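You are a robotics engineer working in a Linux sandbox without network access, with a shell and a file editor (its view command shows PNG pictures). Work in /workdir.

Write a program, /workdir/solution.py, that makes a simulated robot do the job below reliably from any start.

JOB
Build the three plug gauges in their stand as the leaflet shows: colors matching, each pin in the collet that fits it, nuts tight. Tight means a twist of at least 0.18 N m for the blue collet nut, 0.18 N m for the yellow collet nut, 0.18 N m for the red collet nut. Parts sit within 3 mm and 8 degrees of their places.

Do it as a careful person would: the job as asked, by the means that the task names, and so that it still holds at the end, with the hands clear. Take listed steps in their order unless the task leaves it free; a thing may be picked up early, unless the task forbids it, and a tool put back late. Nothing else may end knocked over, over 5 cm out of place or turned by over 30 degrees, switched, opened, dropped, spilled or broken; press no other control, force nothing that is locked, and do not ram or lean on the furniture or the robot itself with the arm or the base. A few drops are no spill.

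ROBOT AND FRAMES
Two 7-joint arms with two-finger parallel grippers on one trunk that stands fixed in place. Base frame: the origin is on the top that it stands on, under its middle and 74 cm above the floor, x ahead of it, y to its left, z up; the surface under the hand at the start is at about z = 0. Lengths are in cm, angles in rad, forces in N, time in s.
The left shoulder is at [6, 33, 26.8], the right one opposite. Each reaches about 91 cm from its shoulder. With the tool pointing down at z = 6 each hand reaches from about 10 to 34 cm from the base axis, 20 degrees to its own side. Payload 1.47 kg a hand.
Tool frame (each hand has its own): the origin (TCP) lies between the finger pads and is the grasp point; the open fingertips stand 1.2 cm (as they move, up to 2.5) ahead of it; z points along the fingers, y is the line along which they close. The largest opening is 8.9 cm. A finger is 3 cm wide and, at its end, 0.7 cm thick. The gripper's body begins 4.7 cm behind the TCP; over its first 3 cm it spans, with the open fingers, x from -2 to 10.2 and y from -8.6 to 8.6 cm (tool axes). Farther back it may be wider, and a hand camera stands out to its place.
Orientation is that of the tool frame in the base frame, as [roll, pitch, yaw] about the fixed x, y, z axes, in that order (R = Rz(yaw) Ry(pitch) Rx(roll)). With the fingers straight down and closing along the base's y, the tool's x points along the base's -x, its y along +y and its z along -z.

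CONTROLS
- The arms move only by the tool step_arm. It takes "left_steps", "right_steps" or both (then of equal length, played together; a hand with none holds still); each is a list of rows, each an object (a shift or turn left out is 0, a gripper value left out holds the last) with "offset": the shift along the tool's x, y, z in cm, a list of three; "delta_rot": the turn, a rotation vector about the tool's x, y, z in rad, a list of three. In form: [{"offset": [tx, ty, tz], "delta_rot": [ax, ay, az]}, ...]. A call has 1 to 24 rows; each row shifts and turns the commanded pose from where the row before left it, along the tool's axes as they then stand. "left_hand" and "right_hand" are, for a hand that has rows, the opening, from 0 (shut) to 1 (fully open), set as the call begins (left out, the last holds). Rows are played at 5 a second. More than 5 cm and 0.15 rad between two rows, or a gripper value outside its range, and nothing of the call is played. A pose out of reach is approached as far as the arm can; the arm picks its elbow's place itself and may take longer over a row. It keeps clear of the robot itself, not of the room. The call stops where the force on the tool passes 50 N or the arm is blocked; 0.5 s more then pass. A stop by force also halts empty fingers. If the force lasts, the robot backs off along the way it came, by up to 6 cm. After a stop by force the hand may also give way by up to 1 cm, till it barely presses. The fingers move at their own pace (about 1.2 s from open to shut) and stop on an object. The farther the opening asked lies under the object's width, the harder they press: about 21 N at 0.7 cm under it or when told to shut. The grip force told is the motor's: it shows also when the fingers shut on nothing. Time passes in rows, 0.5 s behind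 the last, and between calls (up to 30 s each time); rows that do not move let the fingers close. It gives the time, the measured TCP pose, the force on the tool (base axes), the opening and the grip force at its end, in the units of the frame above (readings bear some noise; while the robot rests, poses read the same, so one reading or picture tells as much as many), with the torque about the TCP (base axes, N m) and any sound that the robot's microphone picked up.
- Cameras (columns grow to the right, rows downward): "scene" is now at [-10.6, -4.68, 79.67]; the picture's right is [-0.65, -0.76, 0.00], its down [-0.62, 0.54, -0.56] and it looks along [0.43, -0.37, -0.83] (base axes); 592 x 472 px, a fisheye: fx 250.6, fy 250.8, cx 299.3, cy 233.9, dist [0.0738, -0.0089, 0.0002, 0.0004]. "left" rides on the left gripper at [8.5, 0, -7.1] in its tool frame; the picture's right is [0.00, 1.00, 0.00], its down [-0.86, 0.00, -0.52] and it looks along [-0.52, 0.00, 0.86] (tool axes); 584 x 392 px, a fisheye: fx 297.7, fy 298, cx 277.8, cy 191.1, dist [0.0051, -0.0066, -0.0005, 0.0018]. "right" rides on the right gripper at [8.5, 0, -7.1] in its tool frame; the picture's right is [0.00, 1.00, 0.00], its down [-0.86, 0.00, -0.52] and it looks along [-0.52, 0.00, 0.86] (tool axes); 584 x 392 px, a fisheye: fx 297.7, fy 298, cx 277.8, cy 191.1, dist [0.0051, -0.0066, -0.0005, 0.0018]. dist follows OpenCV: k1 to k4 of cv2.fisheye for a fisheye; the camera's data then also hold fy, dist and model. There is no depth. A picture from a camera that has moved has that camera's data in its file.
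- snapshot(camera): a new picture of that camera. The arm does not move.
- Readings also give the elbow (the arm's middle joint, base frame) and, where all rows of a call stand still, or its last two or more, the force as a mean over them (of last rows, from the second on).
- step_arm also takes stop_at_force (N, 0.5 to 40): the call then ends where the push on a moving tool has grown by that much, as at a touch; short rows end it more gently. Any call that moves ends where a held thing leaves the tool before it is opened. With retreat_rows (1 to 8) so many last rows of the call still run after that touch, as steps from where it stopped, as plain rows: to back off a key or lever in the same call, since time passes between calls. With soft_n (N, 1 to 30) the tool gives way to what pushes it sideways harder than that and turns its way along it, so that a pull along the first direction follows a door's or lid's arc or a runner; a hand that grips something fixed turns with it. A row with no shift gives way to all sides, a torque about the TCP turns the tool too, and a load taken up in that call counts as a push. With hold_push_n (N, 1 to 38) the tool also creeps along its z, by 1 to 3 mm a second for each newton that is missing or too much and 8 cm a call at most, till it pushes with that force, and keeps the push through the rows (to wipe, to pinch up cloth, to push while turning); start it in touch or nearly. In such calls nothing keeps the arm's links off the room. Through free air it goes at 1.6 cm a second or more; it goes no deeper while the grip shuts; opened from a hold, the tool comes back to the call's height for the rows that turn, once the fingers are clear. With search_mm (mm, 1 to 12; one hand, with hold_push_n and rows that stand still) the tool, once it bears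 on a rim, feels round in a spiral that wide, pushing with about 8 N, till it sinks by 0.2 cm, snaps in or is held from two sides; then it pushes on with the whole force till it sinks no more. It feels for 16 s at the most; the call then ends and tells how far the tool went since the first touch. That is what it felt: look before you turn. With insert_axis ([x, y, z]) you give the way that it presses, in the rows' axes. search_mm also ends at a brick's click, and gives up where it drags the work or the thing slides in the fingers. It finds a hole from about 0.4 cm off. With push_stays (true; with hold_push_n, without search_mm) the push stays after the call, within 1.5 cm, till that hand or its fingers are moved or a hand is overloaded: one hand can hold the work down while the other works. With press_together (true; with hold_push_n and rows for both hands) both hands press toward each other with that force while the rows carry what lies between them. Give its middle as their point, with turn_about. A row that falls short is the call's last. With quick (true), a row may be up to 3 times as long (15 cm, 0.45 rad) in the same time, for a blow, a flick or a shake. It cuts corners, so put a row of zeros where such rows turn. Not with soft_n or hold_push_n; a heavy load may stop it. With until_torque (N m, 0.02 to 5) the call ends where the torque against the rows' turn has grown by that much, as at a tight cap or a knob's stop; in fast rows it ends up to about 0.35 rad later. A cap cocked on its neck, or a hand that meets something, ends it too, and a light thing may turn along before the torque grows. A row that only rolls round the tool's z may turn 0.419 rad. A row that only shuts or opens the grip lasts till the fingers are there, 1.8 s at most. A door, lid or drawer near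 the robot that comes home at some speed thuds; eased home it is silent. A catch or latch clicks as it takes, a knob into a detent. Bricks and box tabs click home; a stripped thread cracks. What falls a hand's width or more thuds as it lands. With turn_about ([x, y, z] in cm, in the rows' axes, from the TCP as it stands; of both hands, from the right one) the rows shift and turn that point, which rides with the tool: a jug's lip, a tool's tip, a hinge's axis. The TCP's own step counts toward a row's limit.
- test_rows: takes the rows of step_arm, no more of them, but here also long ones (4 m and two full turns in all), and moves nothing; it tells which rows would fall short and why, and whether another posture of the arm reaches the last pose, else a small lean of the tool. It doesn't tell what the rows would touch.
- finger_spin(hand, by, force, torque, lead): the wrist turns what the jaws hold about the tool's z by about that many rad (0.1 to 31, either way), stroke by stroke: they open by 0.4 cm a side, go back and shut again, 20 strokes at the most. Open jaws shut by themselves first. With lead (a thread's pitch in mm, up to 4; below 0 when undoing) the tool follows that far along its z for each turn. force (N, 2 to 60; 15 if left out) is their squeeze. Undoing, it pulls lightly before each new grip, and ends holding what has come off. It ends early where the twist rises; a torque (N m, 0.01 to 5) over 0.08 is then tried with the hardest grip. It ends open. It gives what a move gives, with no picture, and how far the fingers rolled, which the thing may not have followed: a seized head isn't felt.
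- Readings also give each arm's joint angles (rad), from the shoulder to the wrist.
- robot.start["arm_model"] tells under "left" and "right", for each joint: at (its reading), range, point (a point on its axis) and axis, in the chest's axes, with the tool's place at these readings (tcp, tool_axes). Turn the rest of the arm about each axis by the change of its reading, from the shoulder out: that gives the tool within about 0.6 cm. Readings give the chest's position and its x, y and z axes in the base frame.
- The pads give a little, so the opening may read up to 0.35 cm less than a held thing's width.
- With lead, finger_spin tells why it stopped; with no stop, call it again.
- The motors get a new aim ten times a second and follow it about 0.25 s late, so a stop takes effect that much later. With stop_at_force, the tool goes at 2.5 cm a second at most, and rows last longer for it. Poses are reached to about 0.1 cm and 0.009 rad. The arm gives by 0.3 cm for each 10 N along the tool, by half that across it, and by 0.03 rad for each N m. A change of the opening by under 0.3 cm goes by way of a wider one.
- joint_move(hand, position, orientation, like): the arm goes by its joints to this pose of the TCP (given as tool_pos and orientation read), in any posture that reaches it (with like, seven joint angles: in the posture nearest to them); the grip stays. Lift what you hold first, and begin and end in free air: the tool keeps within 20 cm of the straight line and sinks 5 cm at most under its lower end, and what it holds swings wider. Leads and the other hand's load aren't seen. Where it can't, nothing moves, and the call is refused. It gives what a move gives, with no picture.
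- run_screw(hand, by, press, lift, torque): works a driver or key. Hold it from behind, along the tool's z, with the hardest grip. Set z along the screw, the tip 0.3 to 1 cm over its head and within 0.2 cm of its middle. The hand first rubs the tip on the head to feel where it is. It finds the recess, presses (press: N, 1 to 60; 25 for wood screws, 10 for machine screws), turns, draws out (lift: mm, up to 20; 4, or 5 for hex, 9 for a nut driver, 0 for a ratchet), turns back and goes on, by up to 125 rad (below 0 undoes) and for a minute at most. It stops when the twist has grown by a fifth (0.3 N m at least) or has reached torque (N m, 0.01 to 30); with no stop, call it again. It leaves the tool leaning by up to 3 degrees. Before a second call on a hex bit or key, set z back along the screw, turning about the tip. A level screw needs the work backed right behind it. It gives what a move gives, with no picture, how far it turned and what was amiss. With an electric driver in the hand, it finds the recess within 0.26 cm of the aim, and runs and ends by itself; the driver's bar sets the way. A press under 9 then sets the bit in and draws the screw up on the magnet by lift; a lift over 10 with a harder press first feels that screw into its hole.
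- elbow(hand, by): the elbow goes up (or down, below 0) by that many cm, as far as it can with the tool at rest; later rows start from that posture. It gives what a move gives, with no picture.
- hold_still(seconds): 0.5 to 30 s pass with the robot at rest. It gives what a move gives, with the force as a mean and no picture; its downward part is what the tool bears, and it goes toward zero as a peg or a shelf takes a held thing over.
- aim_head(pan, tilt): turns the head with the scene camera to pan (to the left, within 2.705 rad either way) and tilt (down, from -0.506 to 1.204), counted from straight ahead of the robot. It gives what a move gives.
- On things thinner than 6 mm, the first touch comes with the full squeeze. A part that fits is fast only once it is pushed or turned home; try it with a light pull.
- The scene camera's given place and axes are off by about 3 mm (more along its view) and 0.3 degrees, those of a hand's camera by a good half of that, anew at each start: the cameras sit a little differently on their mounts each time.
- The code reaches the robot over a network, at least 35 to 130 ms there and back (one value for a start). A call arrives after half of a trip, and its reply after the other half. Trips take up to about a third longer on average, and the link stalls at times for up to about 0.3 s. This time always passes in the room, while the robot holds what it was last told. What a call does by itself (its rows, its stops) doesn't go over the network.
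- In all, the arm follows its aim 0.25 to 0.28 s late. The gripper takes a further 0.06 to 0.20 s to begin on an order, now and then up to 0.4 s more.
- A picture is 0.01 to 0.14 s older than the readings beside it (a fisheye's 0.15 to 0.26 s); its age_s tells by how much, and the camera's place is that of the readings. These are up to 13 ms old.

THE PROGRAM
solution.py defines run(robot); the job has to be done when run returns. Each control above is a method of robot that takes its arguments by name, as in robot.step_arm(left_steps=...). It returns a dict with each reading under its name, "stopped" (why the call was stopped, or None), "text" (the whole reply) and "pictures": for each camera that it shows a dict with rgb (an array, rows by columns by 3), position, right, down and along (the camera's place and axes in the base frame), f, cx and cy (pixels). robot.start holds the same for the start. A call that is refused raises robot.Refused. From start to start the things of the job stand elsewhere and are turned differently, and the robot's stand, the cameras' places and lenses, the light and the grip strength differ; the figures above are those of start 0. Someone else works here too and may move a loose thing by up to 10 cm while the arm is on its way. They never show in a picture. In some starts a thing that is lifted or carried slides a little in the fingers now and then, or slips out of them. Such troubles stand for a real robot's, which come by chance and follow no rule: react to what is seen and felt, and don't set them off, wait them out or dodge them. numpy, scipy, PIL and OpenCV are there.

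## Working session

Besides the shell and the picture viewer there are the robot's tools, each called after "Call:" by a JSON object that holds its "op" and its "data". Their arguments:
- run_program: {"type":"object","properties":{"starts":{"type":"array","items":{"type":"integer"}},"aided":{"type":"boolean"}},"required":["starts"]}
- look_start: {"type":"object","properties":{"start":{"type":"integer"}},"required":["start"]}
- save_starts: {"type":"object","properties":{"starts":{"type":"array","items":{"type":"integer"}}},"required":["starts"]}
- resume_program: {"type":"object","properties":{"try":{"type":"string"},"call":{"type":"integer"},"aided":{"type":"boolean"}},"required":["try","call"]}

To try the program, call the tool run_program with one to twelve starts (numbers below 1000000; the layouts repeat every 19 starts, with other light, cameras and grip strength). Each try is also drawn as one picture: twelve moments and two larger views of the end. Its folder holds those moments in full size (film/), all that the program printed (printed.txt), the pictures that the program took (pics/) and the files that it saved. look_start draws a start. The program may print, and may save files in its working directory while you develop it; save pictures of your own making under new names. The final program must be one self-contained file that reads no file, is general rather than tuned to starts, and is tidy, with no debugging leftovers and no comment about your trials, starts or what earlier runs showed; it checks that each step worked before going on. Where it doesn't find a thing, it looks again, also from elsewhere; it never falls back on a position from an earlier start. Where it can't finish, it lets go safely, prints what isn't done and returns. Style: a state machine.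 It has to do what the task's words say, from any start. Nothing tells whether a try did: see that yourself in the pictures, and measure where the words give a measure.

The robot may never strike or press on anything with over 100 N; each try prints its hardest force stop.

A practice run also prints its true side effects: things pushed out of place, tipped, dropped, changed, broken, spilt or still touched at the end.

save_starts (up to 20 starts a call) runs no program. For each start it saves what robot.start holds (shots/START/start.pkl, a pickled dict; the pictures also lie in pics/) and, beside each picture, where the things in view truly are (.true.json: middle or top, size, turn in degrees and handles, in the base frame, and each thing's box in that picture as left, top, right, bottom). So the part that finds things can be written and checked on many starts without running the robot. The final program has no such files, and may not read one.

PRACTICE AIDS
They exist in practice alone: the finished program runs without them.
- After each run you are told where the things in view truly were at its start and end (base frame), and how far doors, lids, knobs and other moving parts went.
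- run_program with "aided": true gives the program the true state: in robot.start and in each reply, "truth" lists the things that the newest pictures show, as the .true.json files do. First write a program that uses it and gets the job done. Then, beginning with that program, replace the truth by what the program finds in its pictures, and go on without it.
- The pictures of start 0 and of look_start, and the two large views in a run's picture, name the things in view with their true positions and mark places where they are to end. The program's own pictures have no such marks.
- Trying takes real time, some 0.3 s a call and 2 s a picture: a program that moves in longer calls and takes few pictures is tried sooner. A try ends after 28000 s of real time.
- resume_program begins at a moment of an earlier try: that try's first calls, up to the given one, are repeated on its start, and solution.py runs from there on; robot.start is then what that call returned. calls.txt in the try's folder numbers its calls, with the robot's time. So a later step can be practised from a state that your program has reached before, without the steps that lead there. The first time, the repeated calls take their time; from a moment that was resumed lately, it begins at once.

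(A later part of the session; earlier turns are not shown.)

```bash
        return''','''        """Whether the arm can follow these poses, as far as one test goes."""
        rows = self.rows(goals, 400, 4)[:24]
        count = np.sum(np.cumsum([np.linalg.norm(row["delta_rot"]) for row in rows]) < 12.4)
        reply = self.link("test_rows", **{f"{self.name}_steps": rows[:count]})
        return''')
s=s.replace('''        miss = self.pose.inverse() @ goals[-1]
        if stopped or np.linalg.norm(miss.p) > 1.5 or np.linalg.norm(rotvec(miss.R)) > 0.08:''','''        if stopped or np.linalg.norm(self.pose.p - goals[-1].p) > 1.5 or self.pose.angle_to(goals[-1]) > 0.08:''')
s=s.replace('''            miss = goal.p - self.pose.p
            if (np.linalg.norm(miss * [1, 1, 0.4]) < tolerance
                    and np.linalg.norm(rotvec(goal.R @ self.pose.R.T)) < 0.012):
                break
            self.move([goal], stride=0.6, rest=1, **options)''','''            if np.linalg.norm((goal.p - self.pose.p) * [1, 1, 0.4]) < tolerance and self.pose.angle_to(goal) < 0.012:
                break
            self.move([goal], stride=0.6, rest=1)''').replace("def settle(self, goal, tolerance=0.07, **options):","def settle(self, goal, tolerance=0.07):")
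s=s.replace('''    def look(self):''','''    def straighten(self):
        """Brings the elbow up over the shoulder, with the tool where it is."""
        if np.abs(np.subtract(self.reading("joint angles"), REST_POSTURE)[:3]).max() > 0.6:
            with contextlib.suppress(Trouble):
                self.link("joint_move", hand=self.name, position=self.reading("tool_pos"),
                          orientation=self.reading("orientation"), like=REST_POSTURE)

    def look(self):''')
open(p,'w').write(s)
p='/workdir/src/00_head.py'; s=open(p).read()
s=s.replace("import copy\n","import contextlib\nimport copy\n"); open(p,'w').write(s)
p='/workdir/src/05_const.py'; s=open(p).read()
s=s.replace("SLACK = 1.8 ","REST_POSTURE = [-0.4, -0.5, 0.0, 2.1, -0.3, 1.7, -2.1]\nSLACK = 1.8 "); open(p,'w').write(s)
E
cat > src/50_plan.py <<'E'


# ----------------------------------------------------------------------------
# Planning: how to hold a part, with which arm, and along which way
# ----------------------------------------------------------------------------

Way = collections.namedtuple("Way", "cost arm pose tool opening targets")
PAD = lattice(-1.4, 1.4, -2.4, 1.0, 0.1).reshape(-1, 3)[:, [0, 2, 1]]  # places on a pad, from the middle of its tip


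def lean_cost(lean):
    return abs(lean) * (2 + 4 * abs(lean))


STYLES = sorted((lean_cost(lean) + 2 * abs(aside) + 2 * (SLACK - slack), lean, aside, slack)
                for lean in (0.0, -0.25, 0.25, -0.5, 0.5, 0.75, 1.0) for aside in (0, -1, 1) for slack in (SLACK, 0.8))


def lowest(pose, boxes):
    """The height of the lowest corner of boxes that ride on a pose."""
    return pose.p[2] + np.minimum(boxes[:, 0::2] * pose.R[2], boxes[:, 1::2] * pose.R[2]).sum(axis=1).min()


def clearance(points, poses, boxes, floor=0.0):
    """The least gap from boxes that ride on the poses to the points, up to ROOMY; 0 if they meet the floor."""
    low, high = boxes[:, 0::2], boxes[:, 1::2]
    least = ROOMY
    for pose in poses:
        bottom = lowest(pose, boxes)
        if bottom < floor + 0.03 or least == 0:
            return 0.0
        local = pose.local(points[points[:, 2] > max(bottom - least, floor + 0.05)])
        local = local[np.all((local > low.min(axis=0) - least) & (local < high.max(axis=0) + least), axis=1), None]
        gaps = np.maximum(np.maximum(low - local, local - high), 0)
        least = np.sqrt(np.sum(gaps * gaps, axis=2).min(initial=least ** 2))
    return least


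def densely(path):
    """The poses of a path with others close together between them."""
    for start, goal in zip(path, path[1:]):
        step = np.r_[goal.p - start.p, rotvec(goal.R @ start.R.T)]
        for share in spaced(np.linalg.norm(step[:3]) + 10 * np.linalg.norm(step[3:]), 2.0):
            yield start.nudged(step * share)


def effort(arm, part, tool, opening, obstacles, floor=0.0):
    """What it costs an arm to come down to a pose from above; inf if it can't."""
    cost = arm.strain(tool) + arm.strain(tool.shifted(z=10)) / 2 + 0.3 * abs(np.sin(tool.yaw))
    if np.isinf(cost):
        return cost
    gap = min(clearance(obstacles, densely([tool, tool.shifted(z=14)]), hand_boxes(opening), floor),
              arm.forearm_gap(tool, obstacles))
    tried = sum(np.linalg.norm((tool.p - other.p)[:2]) < 3 and tool.angle_to(other) < 0.6 for other in part.tried)
    return cost + 2 / gap - 2 / ROOMY + 3 * tried if gap > 0.25 else np.inf


def grips(part, pose, lean, aside):
    """The tool poses with this lean whose pads bear well on a part and clear its floor, each with its cost."""
    if standing(pose):
        yaws = pose.yaw + np.linspace(0, 2 * np.pi, part.sides or 24, endpoint=False)
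    else:
        yaws = heading(pose) + np.arange(4) * np.pi / 2
    for yaw in yaws:
        axes = tool_down(0, 0, 0, yaw, lean).R
        axis = pose.R[:, 2] @ axes
        on_pad = PAD[:, None] + (np.linspace(*part.zone, 25)[:, None] - part.pinch) * axis
        contact = np.ptp(part.zone) * np.mean((np.abs(on_pad[..., 0]) < 1.42) & (on_pad[..., 2] < -0.05), axis=1)
        tips = pose.apply([0, 0, part.pinch]) + axes[:, 1] * axis[1] * (part.middle[2] - part.pinch) - PAD @ axes.T
        costs = 6 * np.maximum(0.8 - contact, 0) + np.linalg.norm(PAD - [aside, 0, -1], axis=1) + 3 * abs(axis[1])
        costs[(contact < 0.3) | (tips[:, 2] - 1.5 * abs(axes[2, 0]) < part.floor(pose) + 0.1)] = np.inf
        tool = Pose(tips[costs.argmin()], axes)
        if np.isfinite(costs.min()):
            yield costs.min(), tool @ Pose([0, 0, -fingertips(part.width(pose.inverse() @ tool))])


def deepest(bench, part, hold):
    """How low a held part's foot goes before the fingers meet its gauge; None if it doesn't get in."""
    seat, boxes = bench.socket(part.colour), hand_boxes(part.width(hold))
    below = [other for other in bench.gauge(part.colour) if other.seated]
    points = np.vstack([bench.built(below), seat.apply(column(4.0, 1.2, 3.8).surface(0.4))])
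    for z in np.arange(part.seat, part.mouth - 0.5, 0.1):
        if clearance(points, densely([seat.at_height(z) @ hold, seat.at_height(part.mouth) @ hold]), boxes) > 0.1:
            return z
    return None


def seatings(bench, arm, part, hold):
    """The poses in which a part held so can go into its gauge, the best first, each with its cost."""
    depth = None if abs(hold.lean) > 1.7 else deepest(bench, part, hold)
    if depth is None:
        return []
    obstacles = bench.obstacles(without=[other for other in bench.gauge(part.colour) if other.seated] + [part])
    found = []
    for yaw in np.linspace(0, 2 * np.pi, part.sides or 24, endpoint=False):
        target = bench.socket(part.colour, depth) @ upright(0, 0, 0, yaw)
        cost = effort(arm, part, target @ hold, part.width(hold) + SLACK, obstacles)
        if np.isfinite(cost):
            found.append((cost + lean_cost(hold.lean), target))
    return sorted(found, key=lambda item: item[0])


def resting_leans(part, hold):
    """The tool's leans at which a part held so can be put down, each with the cost of that rest."""
    lying = np.pi / 2 - part.slope
    rests = ((0.0, 8 * (part.name == "pin")), (lying, 2), (-lying, 2), (np.pi, 15))
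    return [(wrap(hold.lean + tilt), cost) for tilt, cost in rests if -0.6 < wrap(hold.lean + tilt) < 1.15]


def set_downs(bench, arm, part, hold):
    """The poses in which a part held so can be put on an open place of the table, the best first."""
    obstacles, opening, found = bench.obstacles(without=[part]), part.width(hold) + SLACK, []
    for (far, spot), (lean, rest) in itertools.product(bench.free_spots(part, 6), resting_leans(part, hold)):
        for yaw in np.linspace(0, 2 * np.pi, 12, endpoint=False):
            target = part.resting(tool_down(0, 0, 0, yaw, lean).R @ hold.R.T, spot)
            drop = max(0.15 - lowest(target @ hold, hand_boxes(part.width(hold))), 0)
            target = target.shifted(z=drop)
            cost = effort(arm, part, target @ hold, min(opening, MAX_OPENING), obstacles)
            if np.isfinite(cost) and drop < 1.0:
                found.append((cost + far + rest + lean_cost(lean) + 5 * drop, target))
    return [target for _, target in sorted(found, key=lambda item: item[0])]


def ways(bench, arms, part, pose, obstacles, due=True, styles=STYLES):
    """The ways to take a part, about the best first. One with no targets only serves to put it down elsewhere."""
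    waiting, seats = [], {}
    for least, lean, aside, slack in styles:
        waiting.sort(key=lambda way: way.cost)
        while waiting and waiting[0].cost < least + 1:
            yield waiting.pop(0)
        for aspect, arm in itertools.product(part.aspects(pose), arms):
            for cost, tool in grips(part, aspect, lean, aside):
                hold = aspect.inverse() @ tool
                opening = min(part.width(hold) + slack, MAX_OPENING)
                cost += least + effort(arm, part, tool, opening, obstacles, part.floor(pose))
                cost += np.linalg.norm(tool.p - arm.pose.p) / 80 + tool.angle_to(arm.pose) / 20
                if np.isinf(cost):
                    continue
                key = (arm, *np.round([hold.lean, hold.p[2], part.width(hold)], 1))
                if key not in seats:
                    seats[key] = seatings(bench, arm, part, hold)[:4] if due else []
                if seats[key]:
                    waiting.append(Way(cost + seats[key][0][0], arm, aspect, tool, opening, [t for _, t in seats[key]]))
                rest = min((rest + lean_cost(lean) for lean, rest in resting_leans(part, hold)), default=30)
                waiting.append(Way(cost + rest + 20 * due, arm, aspect, tool, opening, []))
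    yield from sorted(waiting, key=lambda way: way.cost)


def course(arm, start, goal, nearest=22, straight=True, step=8.0):
    """Poses from start to goal, with a leaning hand brought upright for the way if so asked."""
    first, last = (tool_down(*pose.p, pose.yaw) if straight and abs(pose.lean) > 0.55 else pose
                   for pose in (start, goal))
    return [start] + [first] * (first is not start) + arm.sweep(first, last, nearest, step) + [goal] * (last is not goal)


def raised(path, boxes, obstacles, margin, floor):
    """A path with its poses lifted as far as it takes to keep a margin from all things; None if that doesn't help."""
    lifts = []
    for leg in zip(path, path[1:]):
        poses = list(densely(leg))
        lifts.append(next((z for z in np.arange(0, 26, 1.0)
                           if min(lowest(pose, boxes) for pose in poses) + z > floor
                           and clearance(obstacles, [pose.shifted(z=z) for pose in poses], boxes) >= margin), None))
        if lifts[-1] is None:
            return None
    lifts = np.maximum(lifts[:1] + lifts, lifts + lifts[-1:])
    lifts = np.minimum(np.maximum.accumulate(lifts), np.maximum.accumulate(lifts[::-1])[::-1])
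    return [pose.shifted(z=lift) for pose, lift in zip(path, lifts)]


def route(arm, goal, boxes, obstacles, laden, then=()):
    """A free way to goal that the arm can follow, and on through the poses `then`; None if there is none."""
    start = arm.pose
    end = goal.at_height(min(goal.p[2], start.p[2])) if laden else goal
    leaning = max(abs(start.lean), abs(goal.lean)) > 0.55
    for height, nearest in ((0, 22), (0, 30), (20, 22), (30, 26)):
        first, last = (pose.at_height(max(pose.p[2], height)) for pose in (start, end))
        for straight in (True, False)[:1 + leaning]:
            path = course(arm, first, last, nearest, straight, 4.0 if laden else 8.0)
            path = raised(path, boxes, obstacles, 1.4, LIFT - 0.4) or raised(path, boxes, obstacles, 0.4, LIFT - 0.4)
            if path and arm.reaches(path + [goal, *then]):
                return path + [goal]
    return None
E
cat > src/60_job.py <<'E'


# ----------------------------------------------------------------------------
# The job, as a state machine: each state returns the next one
# ----------------------------------------------------------------------------

class Job:
    def __init__(self, robot):
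        self.link = Link(robot)
        self.arms = [Arm(self.link, name) for name in ("left", "right")]
        self.bench = Bench([arm.base for arm in self.arms])
        self.calibrated = False
        self.hemmed = []    # parts that are to be moved before the gauges rise beside them
        self.tight = set()
        self.setbacks = 0
        self.arm = None     # the arm at work
        self.part = None    # the part that it works on
        self.hold = None    # the tool's pose in that part's frame
        self.target = None  # the part's frame where it is to go

    def run(self):
        state = self.survey
        while state:
            try:
                state = state()
            except Trouble as trouble:
                print(f"{state.__name__}{f' ({self.part})' if self.part else ''}: {trouble}")
                self.setbacks += 1
                state = self.recover if self.setbacks < 4 * PATIENCE else self.finish
        self.report()

    # ---- moving and looking

    @property
    def laden(self):
        return self.part is not None and self.part.held

    def route(self, arm, goal, opening=None, then=()):
        """A free way for a hand with what it holds."""
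        boxes = hand_boxes(max(arm.opening, opening or 0))
        if self.laden and arm is self.arm:
            points = self.hold.local(self.part.corners)
            boxes = np.vstack([boxes, np.column_stack([points.min(axis=0), points.max(axis=0)]).ravel()])
        return route(arm, goal, boxes, self.bench.obstacles(), self.laden and arm is self.arm, then)

    def travel(self, arm, goal, opening=None, then=()):
        """Goes to goal if there is a free way, and tells whether there was."""
        path = self.route(arm, goal, opening, then)
        if path:
            arm.move(path, stride=2.5 if self.laden else 4.0, opening=opening)
        return bool(path)

    def park(self, arm):
        rest = arm.stance(27, 0.4, 36, 1.1, 0.45)
        if np.linalg.norm(arm.pose.p - rest.p) > 3 and (self.bench.stand is None or not self.travel(arm, rest)):
            high = arm.pose.at_height(max(arm.pose.p[2], 34))
            arm.move(course(arm, high, rest))
        arm.straighten()

    def use(self, arm):
        """Makes room for an arm to work."""
        for other in self.arms:
            if other is not arm:
                self.park(other)
        self.arm = arm

    def look_around(self, place):
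        """Pictures of a place from up to three sides."""
        obstacles, stops = self.bench.obstacles(), {}
        for arm in self.arms:
            tools = [tool_down(*place[:2], max(place[2] + 10, 17), yaw) @ Pose([5, 0, 0])
                     for yaw in np.linspace(0, 2 * np.pi, 12, endpoint=False)]
            stops[arm] = sorted(((effort(arm, self.part, tool, 6.0, obstacles), tool) for tool in tools),
                                key=lambda stop: stop[0])
        views = []
        for arm in sorted(self.arms, key=lambda arm: sum(min(cost, 10) for cost, _ in stops[arm])):
            for cost, tool in stops[arm]:
                if len(views) < 3 and cost < 10 and all(tool.angle_to(view.tool) > 1.5 for view in views):
                    self.use(arm)
                    if self.travel(arm, tool, 6.0):
                        views.append(arm.look())
            if len(views) > 1:
                break
        return [Sight(view) for view in views]

    def stand_over(self, z, opening, stroke=0.0):
        """Brings a hand that can turn back by stroke over the part's gauge; returns its pose at this height."""
        bench, part = self.bench, self.part
        obstacles, spot = bench.obstacles(without=bench.gauge(part.colour)), bench.socket(part.colour).p
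        options = []
        for arm, yaw in itertools.product(self.arms, np.linspace(0, 2 * np.pi, 24, endpoint=False)):
            tools = [tool_down(*spot[:2], z, yaw - stroke * share) for share in spaced(stroke, 0.45)]
            cost = max(effort(arm, part, tool, opening, obstacles) for tool in tools)
            if cost < 15:
                options.append((cost + (tools[0].angle_to(arm.pose) / 3 if arm is self.arm else 1.5), arm, tools))
        for _, arm, tools in sorted(options, key=lambda option: option[0])[:12]:
            self.use(arm)
            if self.travel(arm, tools[0].shifted(z=5), opening, tools):
                return tools[0]
        raise Trouble("no arm can get over it")

    # ---- states: finding things

    def survey(self):
        """Looks over the whole table, from more places as long as something is missing."""
        bench = self.bench
        self.part = None
        for arm in sorted(self.arms, key=lambda arm: -arm.side * arm.pose.p[1]):
            self.park(arm)
        self.link("aim_head", pan=0, tilt=1.2)
        self.link("hold_still", seconds=0.5)
        views = [View(self.link("snapshot", camera="scene")["pictures"]["scene"])] + [arm.look() for arm in self.arms]
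        for stance in ((31, -0.8, 36, 0.8, 0.4), (42, -0.45, 36, 1.6, 0.4), (26, -1.25, 36, 1.0, 0.45),
                       (27, 1.2, 36, 1.2, 0.45)):
            for arm in self.arms:
                path = arm.sweep(arm.pose, arm.stance(*stance))
                if arm.reaches(path):
                    arm.move(path, opening=MAX_OPENING)
                    views.append(arm.look())
                    self.park(arm)
            shown = bench.map_table([Sight(view) for view in views])
            if all(part in shown and part.setbacks < 2 or part.seated for part in bench.parts):
                break
        if bench.stand is None:
            print("The stand is not to be seen.")
            return self.finish
        return self.choose if self.calibrated else self.calibrate

    def calibrate(self):
        """Finds how each hand's camera sits on its mount, from pictures of the stand from all sides."""
        bench = self.bench
        for arm in sorted(self.arms, key=lambda arm: -arm.polar(bench.stand.p)[0]):
            self.use(arm)
            bearing, views = arm.polar(bench.stand.p)[1], []
            for swivel, z in ((0.9, 20), (2.3, 14), (3.9, 20), (5.3, 14)):
                if self.travel(arm, tool_down(*bench.stand.p[:2], z, bearing + arm.side * swivel)):
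                    views.append(bench.screened(arm.look(), []))
            if len(views) < 2:
                continue

            def arrange(x):
                stand = bench.stand.nudged([x[0], x[1], 0, 0, 0, x[2]])
                return [(view, view.tool @ arm.mount.nudged(x[3:]), STAND, stand) for view in views]

            fit = Fit(arrange, [1, 1, 0.05] + [0.2] * 3 + [0.004] * 3, (8, 6, 5, 4, 3, 2, 2))
            if fit.support < 0.6:
                bench.stand = None
                raise Trouble("the stand does not fit its pictures")
            bench.stand, arm.mount = arrange(fit.x)[0][3], arm.mount.nudged(fit.x[3:])
        self.calibrated = True
        for step, part in enumerate(bench.parts):
            if part.pose is not None and not bench.in_block(part):
                obstacles = np.vstack([bench.obstacles(without=[part]), bench.built(bench.parts[:step])])
                way = next(ways(bench, self.arms, part, part.pose, obstacles, due=False), None)
                if way is None or way.cost > 14:
                    self.hemmed.append(part)
        return self.choose

    def choose(self):
        """Takes up the next step of the leaflet that is still to do."""
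        bench = self.bench
        self.hemmed = [part for part in self.hemmed if part.setbacks < 3]
        for part in self.hemmed + bench.parts:
            gauge = bench.gauge(part.colour)
            ready = part in self.hemmed or all(earlier.seated for earlier in gauge[:gauge.index(part)])
            if ready and part.setbacks < PATIENCE:
                self.part = part
                if not part.seated:
                    return self.examine if part.pose is None or part.doubtful else self.approach
                if part.name == "nut" and part not in self.tight:
                    return self.tighten
        self.part = None
        return self.finish

    def examine(self):
        """Looks from close by at a part that may have fallen; if it is missing, wherever it could be."""
        bench, part = self.bench, self.part
        if bench.in_block(part):
            raise Trouble("the pin block is not to be seen")
        socket = bench.socket(part.colour, part.seat)
        leads = part.leads + [socket.p] + list(lattice(14, 46, -54, 54, 27).reshape(-1, 3))
        for _ in range(len(leads) + 3):
            if part.pose is None and not leads:
                break
            place = leads.pop(0) if part.pose is None else part.pose.apply(part.middle)
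            sights = self.look_around(place)
            if sights and part not in self.hemmed and np.linalg.norm((place - socket.p)[:2]) < 4:
                z = bench.in_gauge(part, [sight.view for sight in sights])
                if z is not None:
                    part.pose, part.doubtful = socket.at_height(z), False
                    part.seated = part.name == "nut" and z < part.seat + 0.3
                    return self.choose if part.name == "nut" else self.press if z < part.mouth - 0.5 else self.approach
            if sights:
                bench.find_parts(sights)
            if part.pose is not None and np.linalg.norm((part.pose.apply(part.middle) - place)[:2]) < 6:
                if sights and bench.identify(sights, part):
                    return self.approach
                part.pose = None
        part.setbacks += PATIENCE // 3
        raise Trouble("it is nowhere to be seen")

    # ---- states: taking a part

    def plan(self):
        """Picks the arm and the grip for the part, and goes to hover over it."""
        bench, part, failed = self.bench, self.part, []
        for way in ways(bench, self.arms, part, part.pose, bench.obstacles(without=[part]), part not in self.hemmed):
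            if len(failed) > 24 or any(way.arm is other.arm and way.tool.angle_to(other.tool) < 0.4
                                       and bool(way.targets) >= bool(other.targets) for other in failed):
                continue
            self.use(way.arm)
            hold, hover = way.pose.inverse() @ way.tool, way.tool.shifted(z=12)
            path = self.route(way.arm, hover, way.opening, [way.tool])
            onward = [course(way.arm, hover, target.at_height(part.mouth + 2) @ hold, step=20) + [target @ hold]
                      for target in way.targets]
            if path and (not onward or any(way.arm.reaches(path + [way.tool] + poses) for poses in onward)):
                part.pose, self.hold = way.pose, hold
                return way.arm.move(path, opening=way.opening)
            failed.append(way if path else way._replace(targets=[]))
        raise Trouble("no arm can take it")

    def locate(self):
        """Looks at the part from the working hand; it, or anything else, may have been moved."""
        bench, part = self.bench, self.part
        sight = Sight(self.arm.look())
        shown = bench.find_parts([sight])
        if bench.in_block(part):
            if not bench.find_block([sight]):
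                raise Trouble("the pin block is not where it was")
        elif bench.refine(sight, part) < (0.45 if part in shown else 0.7):
            raise Trouble("it is not where it was")

    def over_top(self, gap):
        """The tool's pose for the grip, lifted till the fingertips are this far over the part."""
        pick = self.part.pose @ self.hold
        top = self.part.pose.apply(self.part.corners)[:, 2].max()
        return pick.shifted(z=top + gap - lowest(pick, hand_boxes(self.arm.opening)))

    def approach(self):
        """Comes down over the part with a look from high and one from low, and starts anew if it has moved."""
        part = self.part
        for _ in range(6):
            self.plan()
            planned = part.pose
            for last in (False, True):
                self.locate()
                if part.doubtful:
                    part.setbacks += 1
                    return self.choose
                if part.apart(planned, part.pose) > 0.8 or planned.angle_to(part.pose) > 0.15:
                    break
                if last:
                    return self.grasp
                self.arm.move([self.over_top(2.0)], stride=2.5)
        raise Trouble("it does not stay in one place")

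    def grasp(self):
        arm, bench, part = self.arm, self.bench, self.part
        pick = part.pose @ self.hold
        arm.settle(self.over_top(0.7), 0.12)
        if arm.play(arm.rows([pick], 0.5), stop_at_force=6):
            if arm.pose.p[2] > pick.p[2] + 0.3:
                raise Trouble("the fingers meet something on the way down")
            pick = pick.at_height(arm.pose.p[2] + 0.05)
        arm.settle(pick)
        arm.grip(0.0)
        offset = arm.pose.local(part.pose.p) - self.hold.inverse().p
        self.hold = self.hold @ Pose(-offset * [1, 0, 1])
        if not self.fits_fingers(0.11 if bench.in_block(part) else 0.33):
            if bench.in_block(part) and arm.opening < 0.4:
                del bench.holes[part.colour]
                part.pose = None
            raise Trouble(f"the fingers shut on {arm.opening:.2f} cm")
        part.held, part.leads = True, [part.pose.p]
        arm.move([pick.shifted(z=LIFT)], stride=0.5)
        if bench.in_block(part):
            del bench.holes[part.colour]
        return self.carry

    def fits_fingers(self, tolerance=0.33):
        """Whether the opening is the part's width; a handle may have rolled from its corners to its flats."""
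        holds = [self.hold] + [upright(0, 0, 0, np.pi / 6) @ self.hold] * bool(self.part.sides)
        self.hold = min(holds, key=lambda hold: abs(self.arm.opening - self.part.width(hold)))
        return abs(self.arm.opening - self.part.width(self.hold)) < tolerance

    def measure_hold(self):
        """Sees how the part sits between the fingers; returns the picture."""
        part, picture = self.part, self.arm.look()
        if not self.fits_fingers():
            raise Trouble("it has slipped in the fingers")
        view, pads = self.bench.screened(picture, [part]), Pose([0, 0, fingertips(self.arm.opening) - 0.5])
        inside = pads.inverse() @ self.hold.inverse()

        def held(x):
            return pads.nudged([x[0], x[1], x[2], 0, x[3], 0]) @ inside

        def arrange(x):
            return [(view, view.pose, part.shape, view.tool @ held(x))]

        fit = Fit(arrange, [0.1, 0.05, 0.1, 0.02], (3, 2, 2))
        if fit.support < 0.7:
            down = -view.tool.R[2]
            slid = best_fit(arrange, [0.15 + abs(down[0]), 0.05, 0.15 + abs(down[2]), 0.08],
                            [[*down * slide, 0] for slide in np.arange(0.2, 2.1, 0.3)])
            fit = slid if slid.support > fit.support + 0.1 else fit
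        if fit.support < 0.3:
            raise Trouble("it does not sit in the fingers as it should")
        self.hold, part.pose = held(fit.x).inverse(), view.tool @ held(fit.x)
        return picture

    # ---- states: placing it

    def tool_at(self, z):
        """The tool's pose that puts the held part's foot at this height over its target."""
        return self.target.at_height(z) @ self.hold

    def foot(self):
        return (self.arm.pose @ self.hold.inverse()).p[2]

    def carry(self):
        part = self.part
        self.measure_hold()
        for _, target in [] if part in self.hemmed else seatings(self.bench, self.arm, part, self.hold)[:6]:
            self.target = target
            if self.travel(self.arm, self.tool_at(part.mouth + 1.5), then=[target @ self.hold]):
                return self.insert
        return self.set_down

    def aim(self, view):
        """Sets the target on what the part goes into, as the hand sees that."""
        bench = self.bench
        shapes = [(bench.screened(view, [part]), part.shape, part.pose)
                  for part in bench.gauge(self.part.colour) if part.seated]
        shapes.append((bench.screened(view, []), STAND, bench.stand))
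        fit = Fit(lambda x: [(view, view.pose, shape, pose.shifted(*x)) for view, shape, pose in shapes],
                  [0.1, 0.1], (4, 3, 2))
        if fit.support < 0.4:
            raise Trouble("its place does not look as it should")
        self.target = Pose(bench.socket(self.part.colour).shifted(*fit.x).p, self.target.R)

    def insert(self):
        """Lowers the part into its gauge as far as the fingers let it, feeling for the way in if it bears on a rim."""
        arm, part = self.arm, self.part
        arm.settle(self.tool_at(part.mouth + 1.5), 0.15)
        self.aim(self.measure_hold())
        depth = deepest(self.bench, part, self.hold)
        if depth is None:
            return self.set_down
        arm.settle(self.tool_at(part.mouth + 0.4), 0.05)
        down, home = (-arm.pose.R[2]).tolist(), depth == part.seat
        for attempt in range(3):
            if attempt:
                arm.play([STILL] * 3, hold_push_n=6, search_mm=1 + 2 * attempt, insert_axis=down)
            if self.foot() > depth + 0.15:
                arm.shift([0, 0, depth - 0.4 * home - self.foot()], stride=0.25, stop_at_force=4)
            if self.foot() < depth + 0.25:
                break
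        if home:
            arm.play([STILL] * 4, hold_push_n=7, insert_axis=down)
        if not self.fits_fingers():
            raise Trouble("it has slipped in the fingers")
        if self.foot() > depth + 0.3:
            raise Trouble(f"it stays {self.foot() - depth:.1f} cm too high")
        self.let_go(self.target.at_height(depth))
        return self.confirm if home else self.press

    def let_go(self, pose):
        """Opens the fingers from a part that has this pose, and rises clear of it."""
        arm, part = self.arm, self.part
        arm.grip(min(arm.opening + SLACK, MAX_OPENING))
        part.held, part.pose, self.hold = False, pose, pose.inverse() @ arm.pose
        arm.move([self.over_top(0.5)], stride=1.0)
        arm.move([arm.pose.shifted(z=3)], stride=2.0)

    def confirm(self):
        part = self.part
        z = self.bench.in_gauge(part, [self.arm.look()])
        if z is None or z > part.seat + 0.4 and part.name == "nut":
            raise Trouble("it is not seen in its place")
        if z > part.seat + 0.4:
            return self.press
        part.seated = True
        return self.choose

    def press(self):
        """Pushes a part that stands in its gauge home with the shut fingertips, and feels that it is there."""
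        part = self.part
        tool = self.stand_over(part.seat + part.height + fingertips(0.0), 0.0)
        arm, above = self.arm, part.mouth - part.seat
        arm.grip(0.0)
        arm.settle(tool.shifted(z=above), 0.12)
        if arm.shift([0, 0, -above - 0.5], stride=0.25, stop_at_force=4):
            arm.play([STILL] * 4, hold_push_n=7)
        above = arm.pose.p[2] - tool.p[2]
        arm.move([arm.pose.shifted(z=4)], stride=1.0)
        if abs(above) > 0.3:
            raise Trouble(f"its top is {above:+.1f} cm from where it should be")
        part.seated, part.pose = True, self.bench.socket(part.colour, part.seat)
        return self.choose

    def set_down(self):
        """Puts the held part on an open place from which it can be taken straight to its gauge."""
        bench, part = self.bench, self.part
        obstacles, plain = bench.obstacles(without=[part]), [style for style in STYLES if style[2:] == (0, SLACK)]
        targets = []
        for target in set_downs(bench, self.arm, part, self.hold):
            if len(targets) < 12 and all(part.apart(target, other) > part.height / 2 for other in targets):
                targets.append(target)

        def promising(target):
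            pose = part.resting(target.R, target.apply(part.middle) * [1, 1, 0])
            way = next(ways(bench, self.arms, part, pose, obstacles, styles=plain), None)
            return way is not None and bool(way.targets)

        for target in itertools.chain(filter(promising, targets), targets):
            if self.travel(self.arm, (target @ self.hold).shifted(z=LIFT), then=[target @ self.hold]):
                break
        else:
            raise Trouble("there is no place to put it down")
        self.arm.shift([0, 0, -LIFT - 0.1], stride=0.3, stop_at_force=3)
        self.let_go(target)
        if part in self.hemmed:
            self.hemmed.remove(part)
        part.doubtful, part.leads = True, [target.p]
        part.setbacks += 1
        return self.choose

    def tighten(self):
        bench, part = self.bench, self.part
        width = np.ptp(part.corners[:, 1])
        tool = self.stand_over(part.pose.p[2] + part.pinch - 1 + fingertips(width), width + SLACK, stroke=2.1)
        arm = self.arm
        arm.settle(tool.shifted(z=2.5), 0.12)
        arm.move([tool], stride=0.5, stop_at_force=6)
        arm.settle(tool)
        if part.tried:
            self.link("finger_spin", hand=arm.name, by=-1.5, force=30, lead=-10 * PITCH)
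        turned, stopped = 0.0, None
        while turned < 32 and not stopped:
            reply = self.link("finger_spin", hand=arm.name, by=4 * np.pi, force=15, torque=TWIST, lead=10 * PITCH)
            turned, stopped = turned + max(reply["fingers rolled"], 1.0), reply["stopped"]
        arm.move([arm.pose.shifted(z=2.5)], stride=1.0, opening=width + SLACK)
        arm.move([arm.pose.shifted(z=4)], stride=2.0)
        z = bench.in_gauge(part, [arm.look()])
        if z is None:
            part.seated = False
            raise Trouble("it is not seen in its place")
        part.pose = part.pose.at_height(z)
        if "torque asked" not in (stopped or "") or z > NUT_HOME + 0.25:
            raise Trouble("it has not come tight")
        self.tight.add(part)
        return self.choose

    # ---- states: setbacks and the end

    def recover(self):
        """Tries again with a part that is still held; else gets clear and looks everything over."""
        arm, part = self.arm, self.part
        if part:
            part.setbacks += 1
            part.doubtful = not part.seated and not self.bench.in_block(part)
        if self.laden and arm.opening < 0.4:
            part.held = False
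            part.leads.insert(0, arm.pose.p * [1, 1, 0])
            if not self.bench.in_block(part):
                part.pose, part.doubtful = None, True
        elif part and arm:
            part.tried.append(arm.pose)
        if self.laden and part.setbacks < PATIENCE:
            self.bench.holes.pop(part.colour if part.name == "pin" else None, None)
            arm.shift([0, 0, LIFT], stride=1.0)
            return self.carry if part.setbacks % 3 else self.set_down
        self.withdraw()
        return self.survey

    def withdraw(self):
        """Lowers whatever is held till it rests, opens the fingers and lifts the hand."""
        arm = self.arm
        if self.laden:
            arm.shift([0, 0, -self.part.floor(arm.pose @ self.hold.inverse())], stride=0.5, stop_at_force=4)
            self.part.held, self.part.pose = False, None
        if arm:
            if 0.4 < arm.opening and arm.reading("finger_force") > 3:
                arm.grip(min(arm.opening + SLACK, MAX_OPENING))
            arm.shift([0, 0, np.clip(22 - arm.pose.p[2], 0.1, 12)], stride=1.5)

    def finish(self):
        with contextlib.suppress(Trouble):
            self.withdraw()
        for arm in self.arms:
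            with contextlib.suppress(Trouble):
                self.park(arm)

    def report(self):
        undone = [f"the {part} is not in its place" for part in self.bench.parts if not part.seated]
        undone += [f"the {part} is not tight" for part in self.bench.parts
                   if part.name == "nut" and part.seated and part not in self.tight]
        print("Not done: " + "; ".join(undone) if undone else "All three gauges are built and their nuts are tight.")


def run(robot):
    Job(robot).run()
E
sed -i 's/_f=fit_in_space/_f=fit_part/; s/def fit_in_space(v,p,pose):/def fit_part(v,p,pose,fr):/; s/r=_f(v,p,pose); LOG.append((r\[1\].support,r\[0\]))/r=_f(v,p,pose,fr); LOG.append((r[1],r[0]))/' tmp/t23.py; python3 tmp/t23.py | grep -E "pin|45 yellow handle|48 red handle|48 yellow handle|47 yellow"
python3 - <<'E'
exec(open('/workdir/tmp/rl.py').read().split('if __name__')[0])
R=Run('014_start38'); link=Link(Fake(R)); A={n:Arm(link,n) for n in('left','right')}
last=None
for c,k,r in R.calls[:300]:
    if isinstance(r,dict) and 'right_tool_pos' in r:
        link.readings=r; a=A['right']; j=np.array(a.reading('joint angles'))
        if last is None or np.abs(j-last).max()>1.5:
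            last=j; e,w,roll,tw=a.limbs(a.pose); print(j.round(2),np.round(a.reading('elbow')),e.round(),round(roll,2),round(tw,2),round(a.wrist_sense*j[6],2))
E
```

```text
45 yellow handle  3 True [ 0.01  0.03 -0.  ] tilt 0 0 best [1.84 0.84] other [1.46 0.48] moved 0.0 1.6s
45 blue pin       3 True [-0.05  0.05  0.  ] tilt 90 90 best [1.89 0.94] other [0.67 0.28] moved 0.0 0.8s
45 yellow pin     3 True [-0.09 -0.01  0.03] tilt 66 114 best [1.53 0.63] other [1.03 0.33] moved 0.0 0.8s
45 red pin        3 True [ 0.03 -0.01  0.  ] tilt 90 90 best [1.6  0.75] other [] moved 0.0 0.8s
47 yellow handle  3 True [0.   0.01 0.  ] tilt 0 0 best [1.72 0.79] other [1.66 0.66] moved 0.0 1.6s
47 yellow collet  3 True [-0.04 -0.02  0.06] tilt 83 83 best [1.73 0.77] other [1.29 0.42] moved 0.0 0.8s
47 blue pin       3 True [ 0.06 -0.04 -0.03] tilt 0 0 best [1.3 0.8] other [] moved 0.0 0.4s
47 yellow pin     3 True [-0.03  0.01  0.02] tilt 103 102 best [1.59 0.79] other [] moved 0.0 0.8s
47 red pin        3 True [ 0.04 -0.06  0.  ] tilt 90 90 best [1.66 0.75] other [] moved 0.0 0.8s
47 yellow nut     3 False [ 0.3  -0.27 -0.45] tilt 0 0 best [1.02 0.32] other [0.99 0.36] moved 0.0 1.0s
48 yellow handle  3 True [-0.04 -0.02 -0.03] tilt 102 102 best [1.82 0.82] other [1.48 0.51] moved 0.0 1.4s
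48 red handle     3 True [ 0.05  0.08 -0.01] tilt 91 90 best [1.77 0.77] other [1.41 0.46] moved 0.0 1.6s
48 blue pin       3 False [-0.    0.03  0.29] tilt 90 0 best [] other [] moved 0.0 0.3s
48 yellow pin     3 True [-0.03 -0.01  0.  ] tilt 90 90 best [1.86 0.86] other [] moved 0.0 0.7s
48 red pin        3 True [0.06 0.06 0.  ] tilt 90 90 best [1.72 0.74] other [] moved 0.0 0.7s
50 yellow pin     3 True [ 0.06 -0.    0.  ] tilt 90 90 best [1.63 0.71] other [0.82 0.32] moved 0.0 0.8s
50 red pin        3 True [-0.    0.02  0.  ] tilt 90 90 best [1.47 0.72] other [0.74 0.3 ] moved 0.0 0.8s
[-0.9  -0.66  0.34  2.22  0.21  1.56  2.51] [ -2. -21.  53.] [ -6. -28.  54.] 0.0 -2.75 -2.51
[ 0.18 -0.95  0.03  2.45 -0.01  1.45  0.21] [-14. -36.  48.] [-14. -38.  48.] 0.05 -0.25 -0.21
[ 1.51 -0.43 -0.7   1.97  0.04  1.77 -2.25] [  9. -42.  55.] [  3. -35.  56.] 0.23 2.51 2.25
[ 0.59 -0.88 -0.24  2.98 -0.22  1.05 -0.67] [ -9. -45.  49.] [-12. -40.  50.] 0.0 0.84 0.67
[-0.08 -0.95  0.49  2.96  0.44  1.11  1.8 ] [-15. -29.  48.] [-12. -40.  50.] 0.0 -2.16 -1.8
[ 0.13 -0.46  0.08  2.62  0.05  0.99  0.18] [ -2. -34.  55.] [ -2. -35.  55.] 0.01 -0.21 -0.18
```

```bash
cd /workdir; ls; ls src tmp; wc -l src/*; cat tmp/build.sh; cat tmp/hook.py
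```

```text
old
pics
runs
shots
solution.py
src
start0
tmp
src:
00_head.py
05_const.py
10_geometry.py
20_outline.py
25_things.py
30_arm.py
35_sight.py
40_bench.py
50_plan.py
60_job.py

tmp:
a.png
build.sh
cam.py
dev.py
dims.py
dims2.py
dr.py
exp1.py
exp2.py
exp3.py
exp4.py
exp5.py
exp_base.py
grp0.png
grp1.png
grp2.png
grp3.png
hook.py
hook_drop.py
layouts.py
lib0.py
mont.py
rl.py
sv.py
t1.py
t10.py
t11.py
t2.py
t20.py
t21.py
t22.py
t23.py
t24.py
t3.py
t4.py
t5.py
t6.py
t7.py
t8.py
t9.py
   12 src/00_head.py
   15 src/05_const.py
  213 src/10_geometry.py
  107 src/20_outline.py
  122 src/25_things.py
  199 src/30_arm.py
  145 src/35_sight.py
  274 src/40_bench.py
  183 src/50_plan.py
  502 src/60_job.py
 1772 total
#!/bin/sh
cd /workdir
if [ "$1" = final ]; then cat src/*.py > solution.py; else cat src/*.py tmp/hook.py > solution.py; fi
python3 -c "import ast;ast.parse(open('solution.py').read())" && wc -l solution.py


# ---- DEV HOOK
import sys as _sys, pickle as _pickle, traceback as _tb, builtins as _bi
np.set_printoptions(precision=2,suppress=True,linewidth=200)
_LOG=[]; _CALLS=[]; _J=[None]; _TRUTH={}
def _log(*a): _LOG.append(f"[{len(_CALLS)}] "+' '.join(str(x) for x in a))
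def print(*a):
    _log('PRINT',*a); _bi.print(f"[{len(_CALLS)}]",*a)
def _tname(p): return {'blue':'thin','yellow':'medium','red':'thick'}[p.colour]+' gauge pin' if p.name=='pin' else {'handle':'%s gauge handle','collet':'%s collet','nut':'%s collet nut'}[p.name]%p.colour
_lc=Link.__call__
def _call(self,control,**k):
    try: r=_lc(self,control,**k)
    except Trouble as t:
        _CALLS.append((control,k,str(t))); raise
    _CALLS.append((control,k,dict(r,pictures={n:{a:b for a,b in p.items() if a!='rgb'} for n,p in (r.get('pictures') or {}).items()})))
    j=_J[0]
    if r.get('sound') or 'thud' in r['text'] or 'heard' in r['text']: _log('   SOUND',[l for l in r['text'].split('\n') if 'thud' in l or 'sound' in l or 'heard' in l])
    if control=='snapshot':
        T={t['name']:t for t in r.get('truth') or []}
        for n,t in T.items():
            o=_TRUTH.get(n)
            if o and np.linalg.norm(np.subtract(o['centre'],t['centre']))>.25 and not (j.part and n==_tname(j.part) and j.part.held): _log('   MOVED',n,o['centre'],t['centre'],t['yaw'],t['tilt'])
            _TRUTH[n]=t
        if j.part and _tname(j.part) in T:
            t=T[_tname(j.part)]; s=''
            if j.part.held:
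                P=j.arm.pose@j.hold.inverse(); s=f"heldoff {j.arm.pose.R.T@(np.array(t['centre'])-P.apply([0,0,j.part.height/2+.03]))}"
            _log('   true',t['centre'],t['yaw'],'tilt',t['tilt'],s)
    elif control!='test_rows' and j and j.arm:
        n=j.arm.name; o={a:b for a,b in k.items() if not a.endswith('_steps') and a!='insert_axis'}
        extra={a:b for a,b in r.items() if not a.startswith(('left','right','chest','head','text','truth','pictures','stopped','t'))}
        if o or r['stopped'] or extra: _log('  ',control,o,r.get(n+'_tool_pos'),'F',r.get(n+'_ft_force'),'o',r.get(n+'_opening'),r.get(n+'_finger_force'),(r['stopped'] or '')[:150],extra or '')
    elif control=='test_rows' and 'every row is in reach' not in r['text']: _log('   test',r['text'][:130])
    return r
Link.__call__=_call
_fi=Fit.__init__
def _fit(self,*a,**k):
    _fi(self,*a,**k); f=_sys._getframe(1)
    while f.f_code.co_name in('fit_on_table','<listcomp>','<genexpr>'): f=f.f_back
    if f.f_code.co_name not in('fit_block','find_stand','best_fit'): _log('   fit',f.f_code.co_name,self.x,f'sup {self.support:.2f} seen {self.seen:.2f}')
Fit.__init__=_fit
_bf=best_fit
def best_fit(*a,**k):
    f=_bf(*a,**k); _log('   best',_sys._getframe(1).f_code.co_name,f.x,f'sup {f.support:.2f}'); return f
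def _state(name):
    f=getattr(Job,name)
    def g(self,*a,**k):
        _J[0]=self
        if name not in('locate','plan'): _log(name.upper(),self.part or '',self.arm.name if self.arm else '',f"t={self.link.readings['t']}")
        r=f(self,*a,**k)
        if name=='locate': _log('   located',self.part.pose.p,f'{np.degrees(self.part.pose.yaw):.0f}',self.bench.holes if self.part.name=='pin' else '')
        if name=='plan': _log('   plan',self.arm.name,r.p,f'yaw {r.yaw:.2f} lean {np.arcsin(r.R[2,0]):.2f} place yaw {(self.target@self.hold).yaw:.2f}')
        return r
    g.__name__=name; setattr(Job,name,g)
for _n in 'survey calibrate approach locate plan grasp carry insert release tighten recover finish set_down inspect'.split():
    if hasattr(Job,_n): _state(_n)
def run(robot):
    try: Job(robot).run()
    except Exception: print(_tb.format_exc()[-900:])
    finally:
        open('log.txt','w').write('\n'.join(_LOG)+'\n')
        _pickle.dump((dict(robot.start,pictures={n:{a:b for a,b in p.items() if a!='rgb'} for n,p in robot.start['pictures'].items()}),_CALLS),open('calls.pkl','wb'))
```

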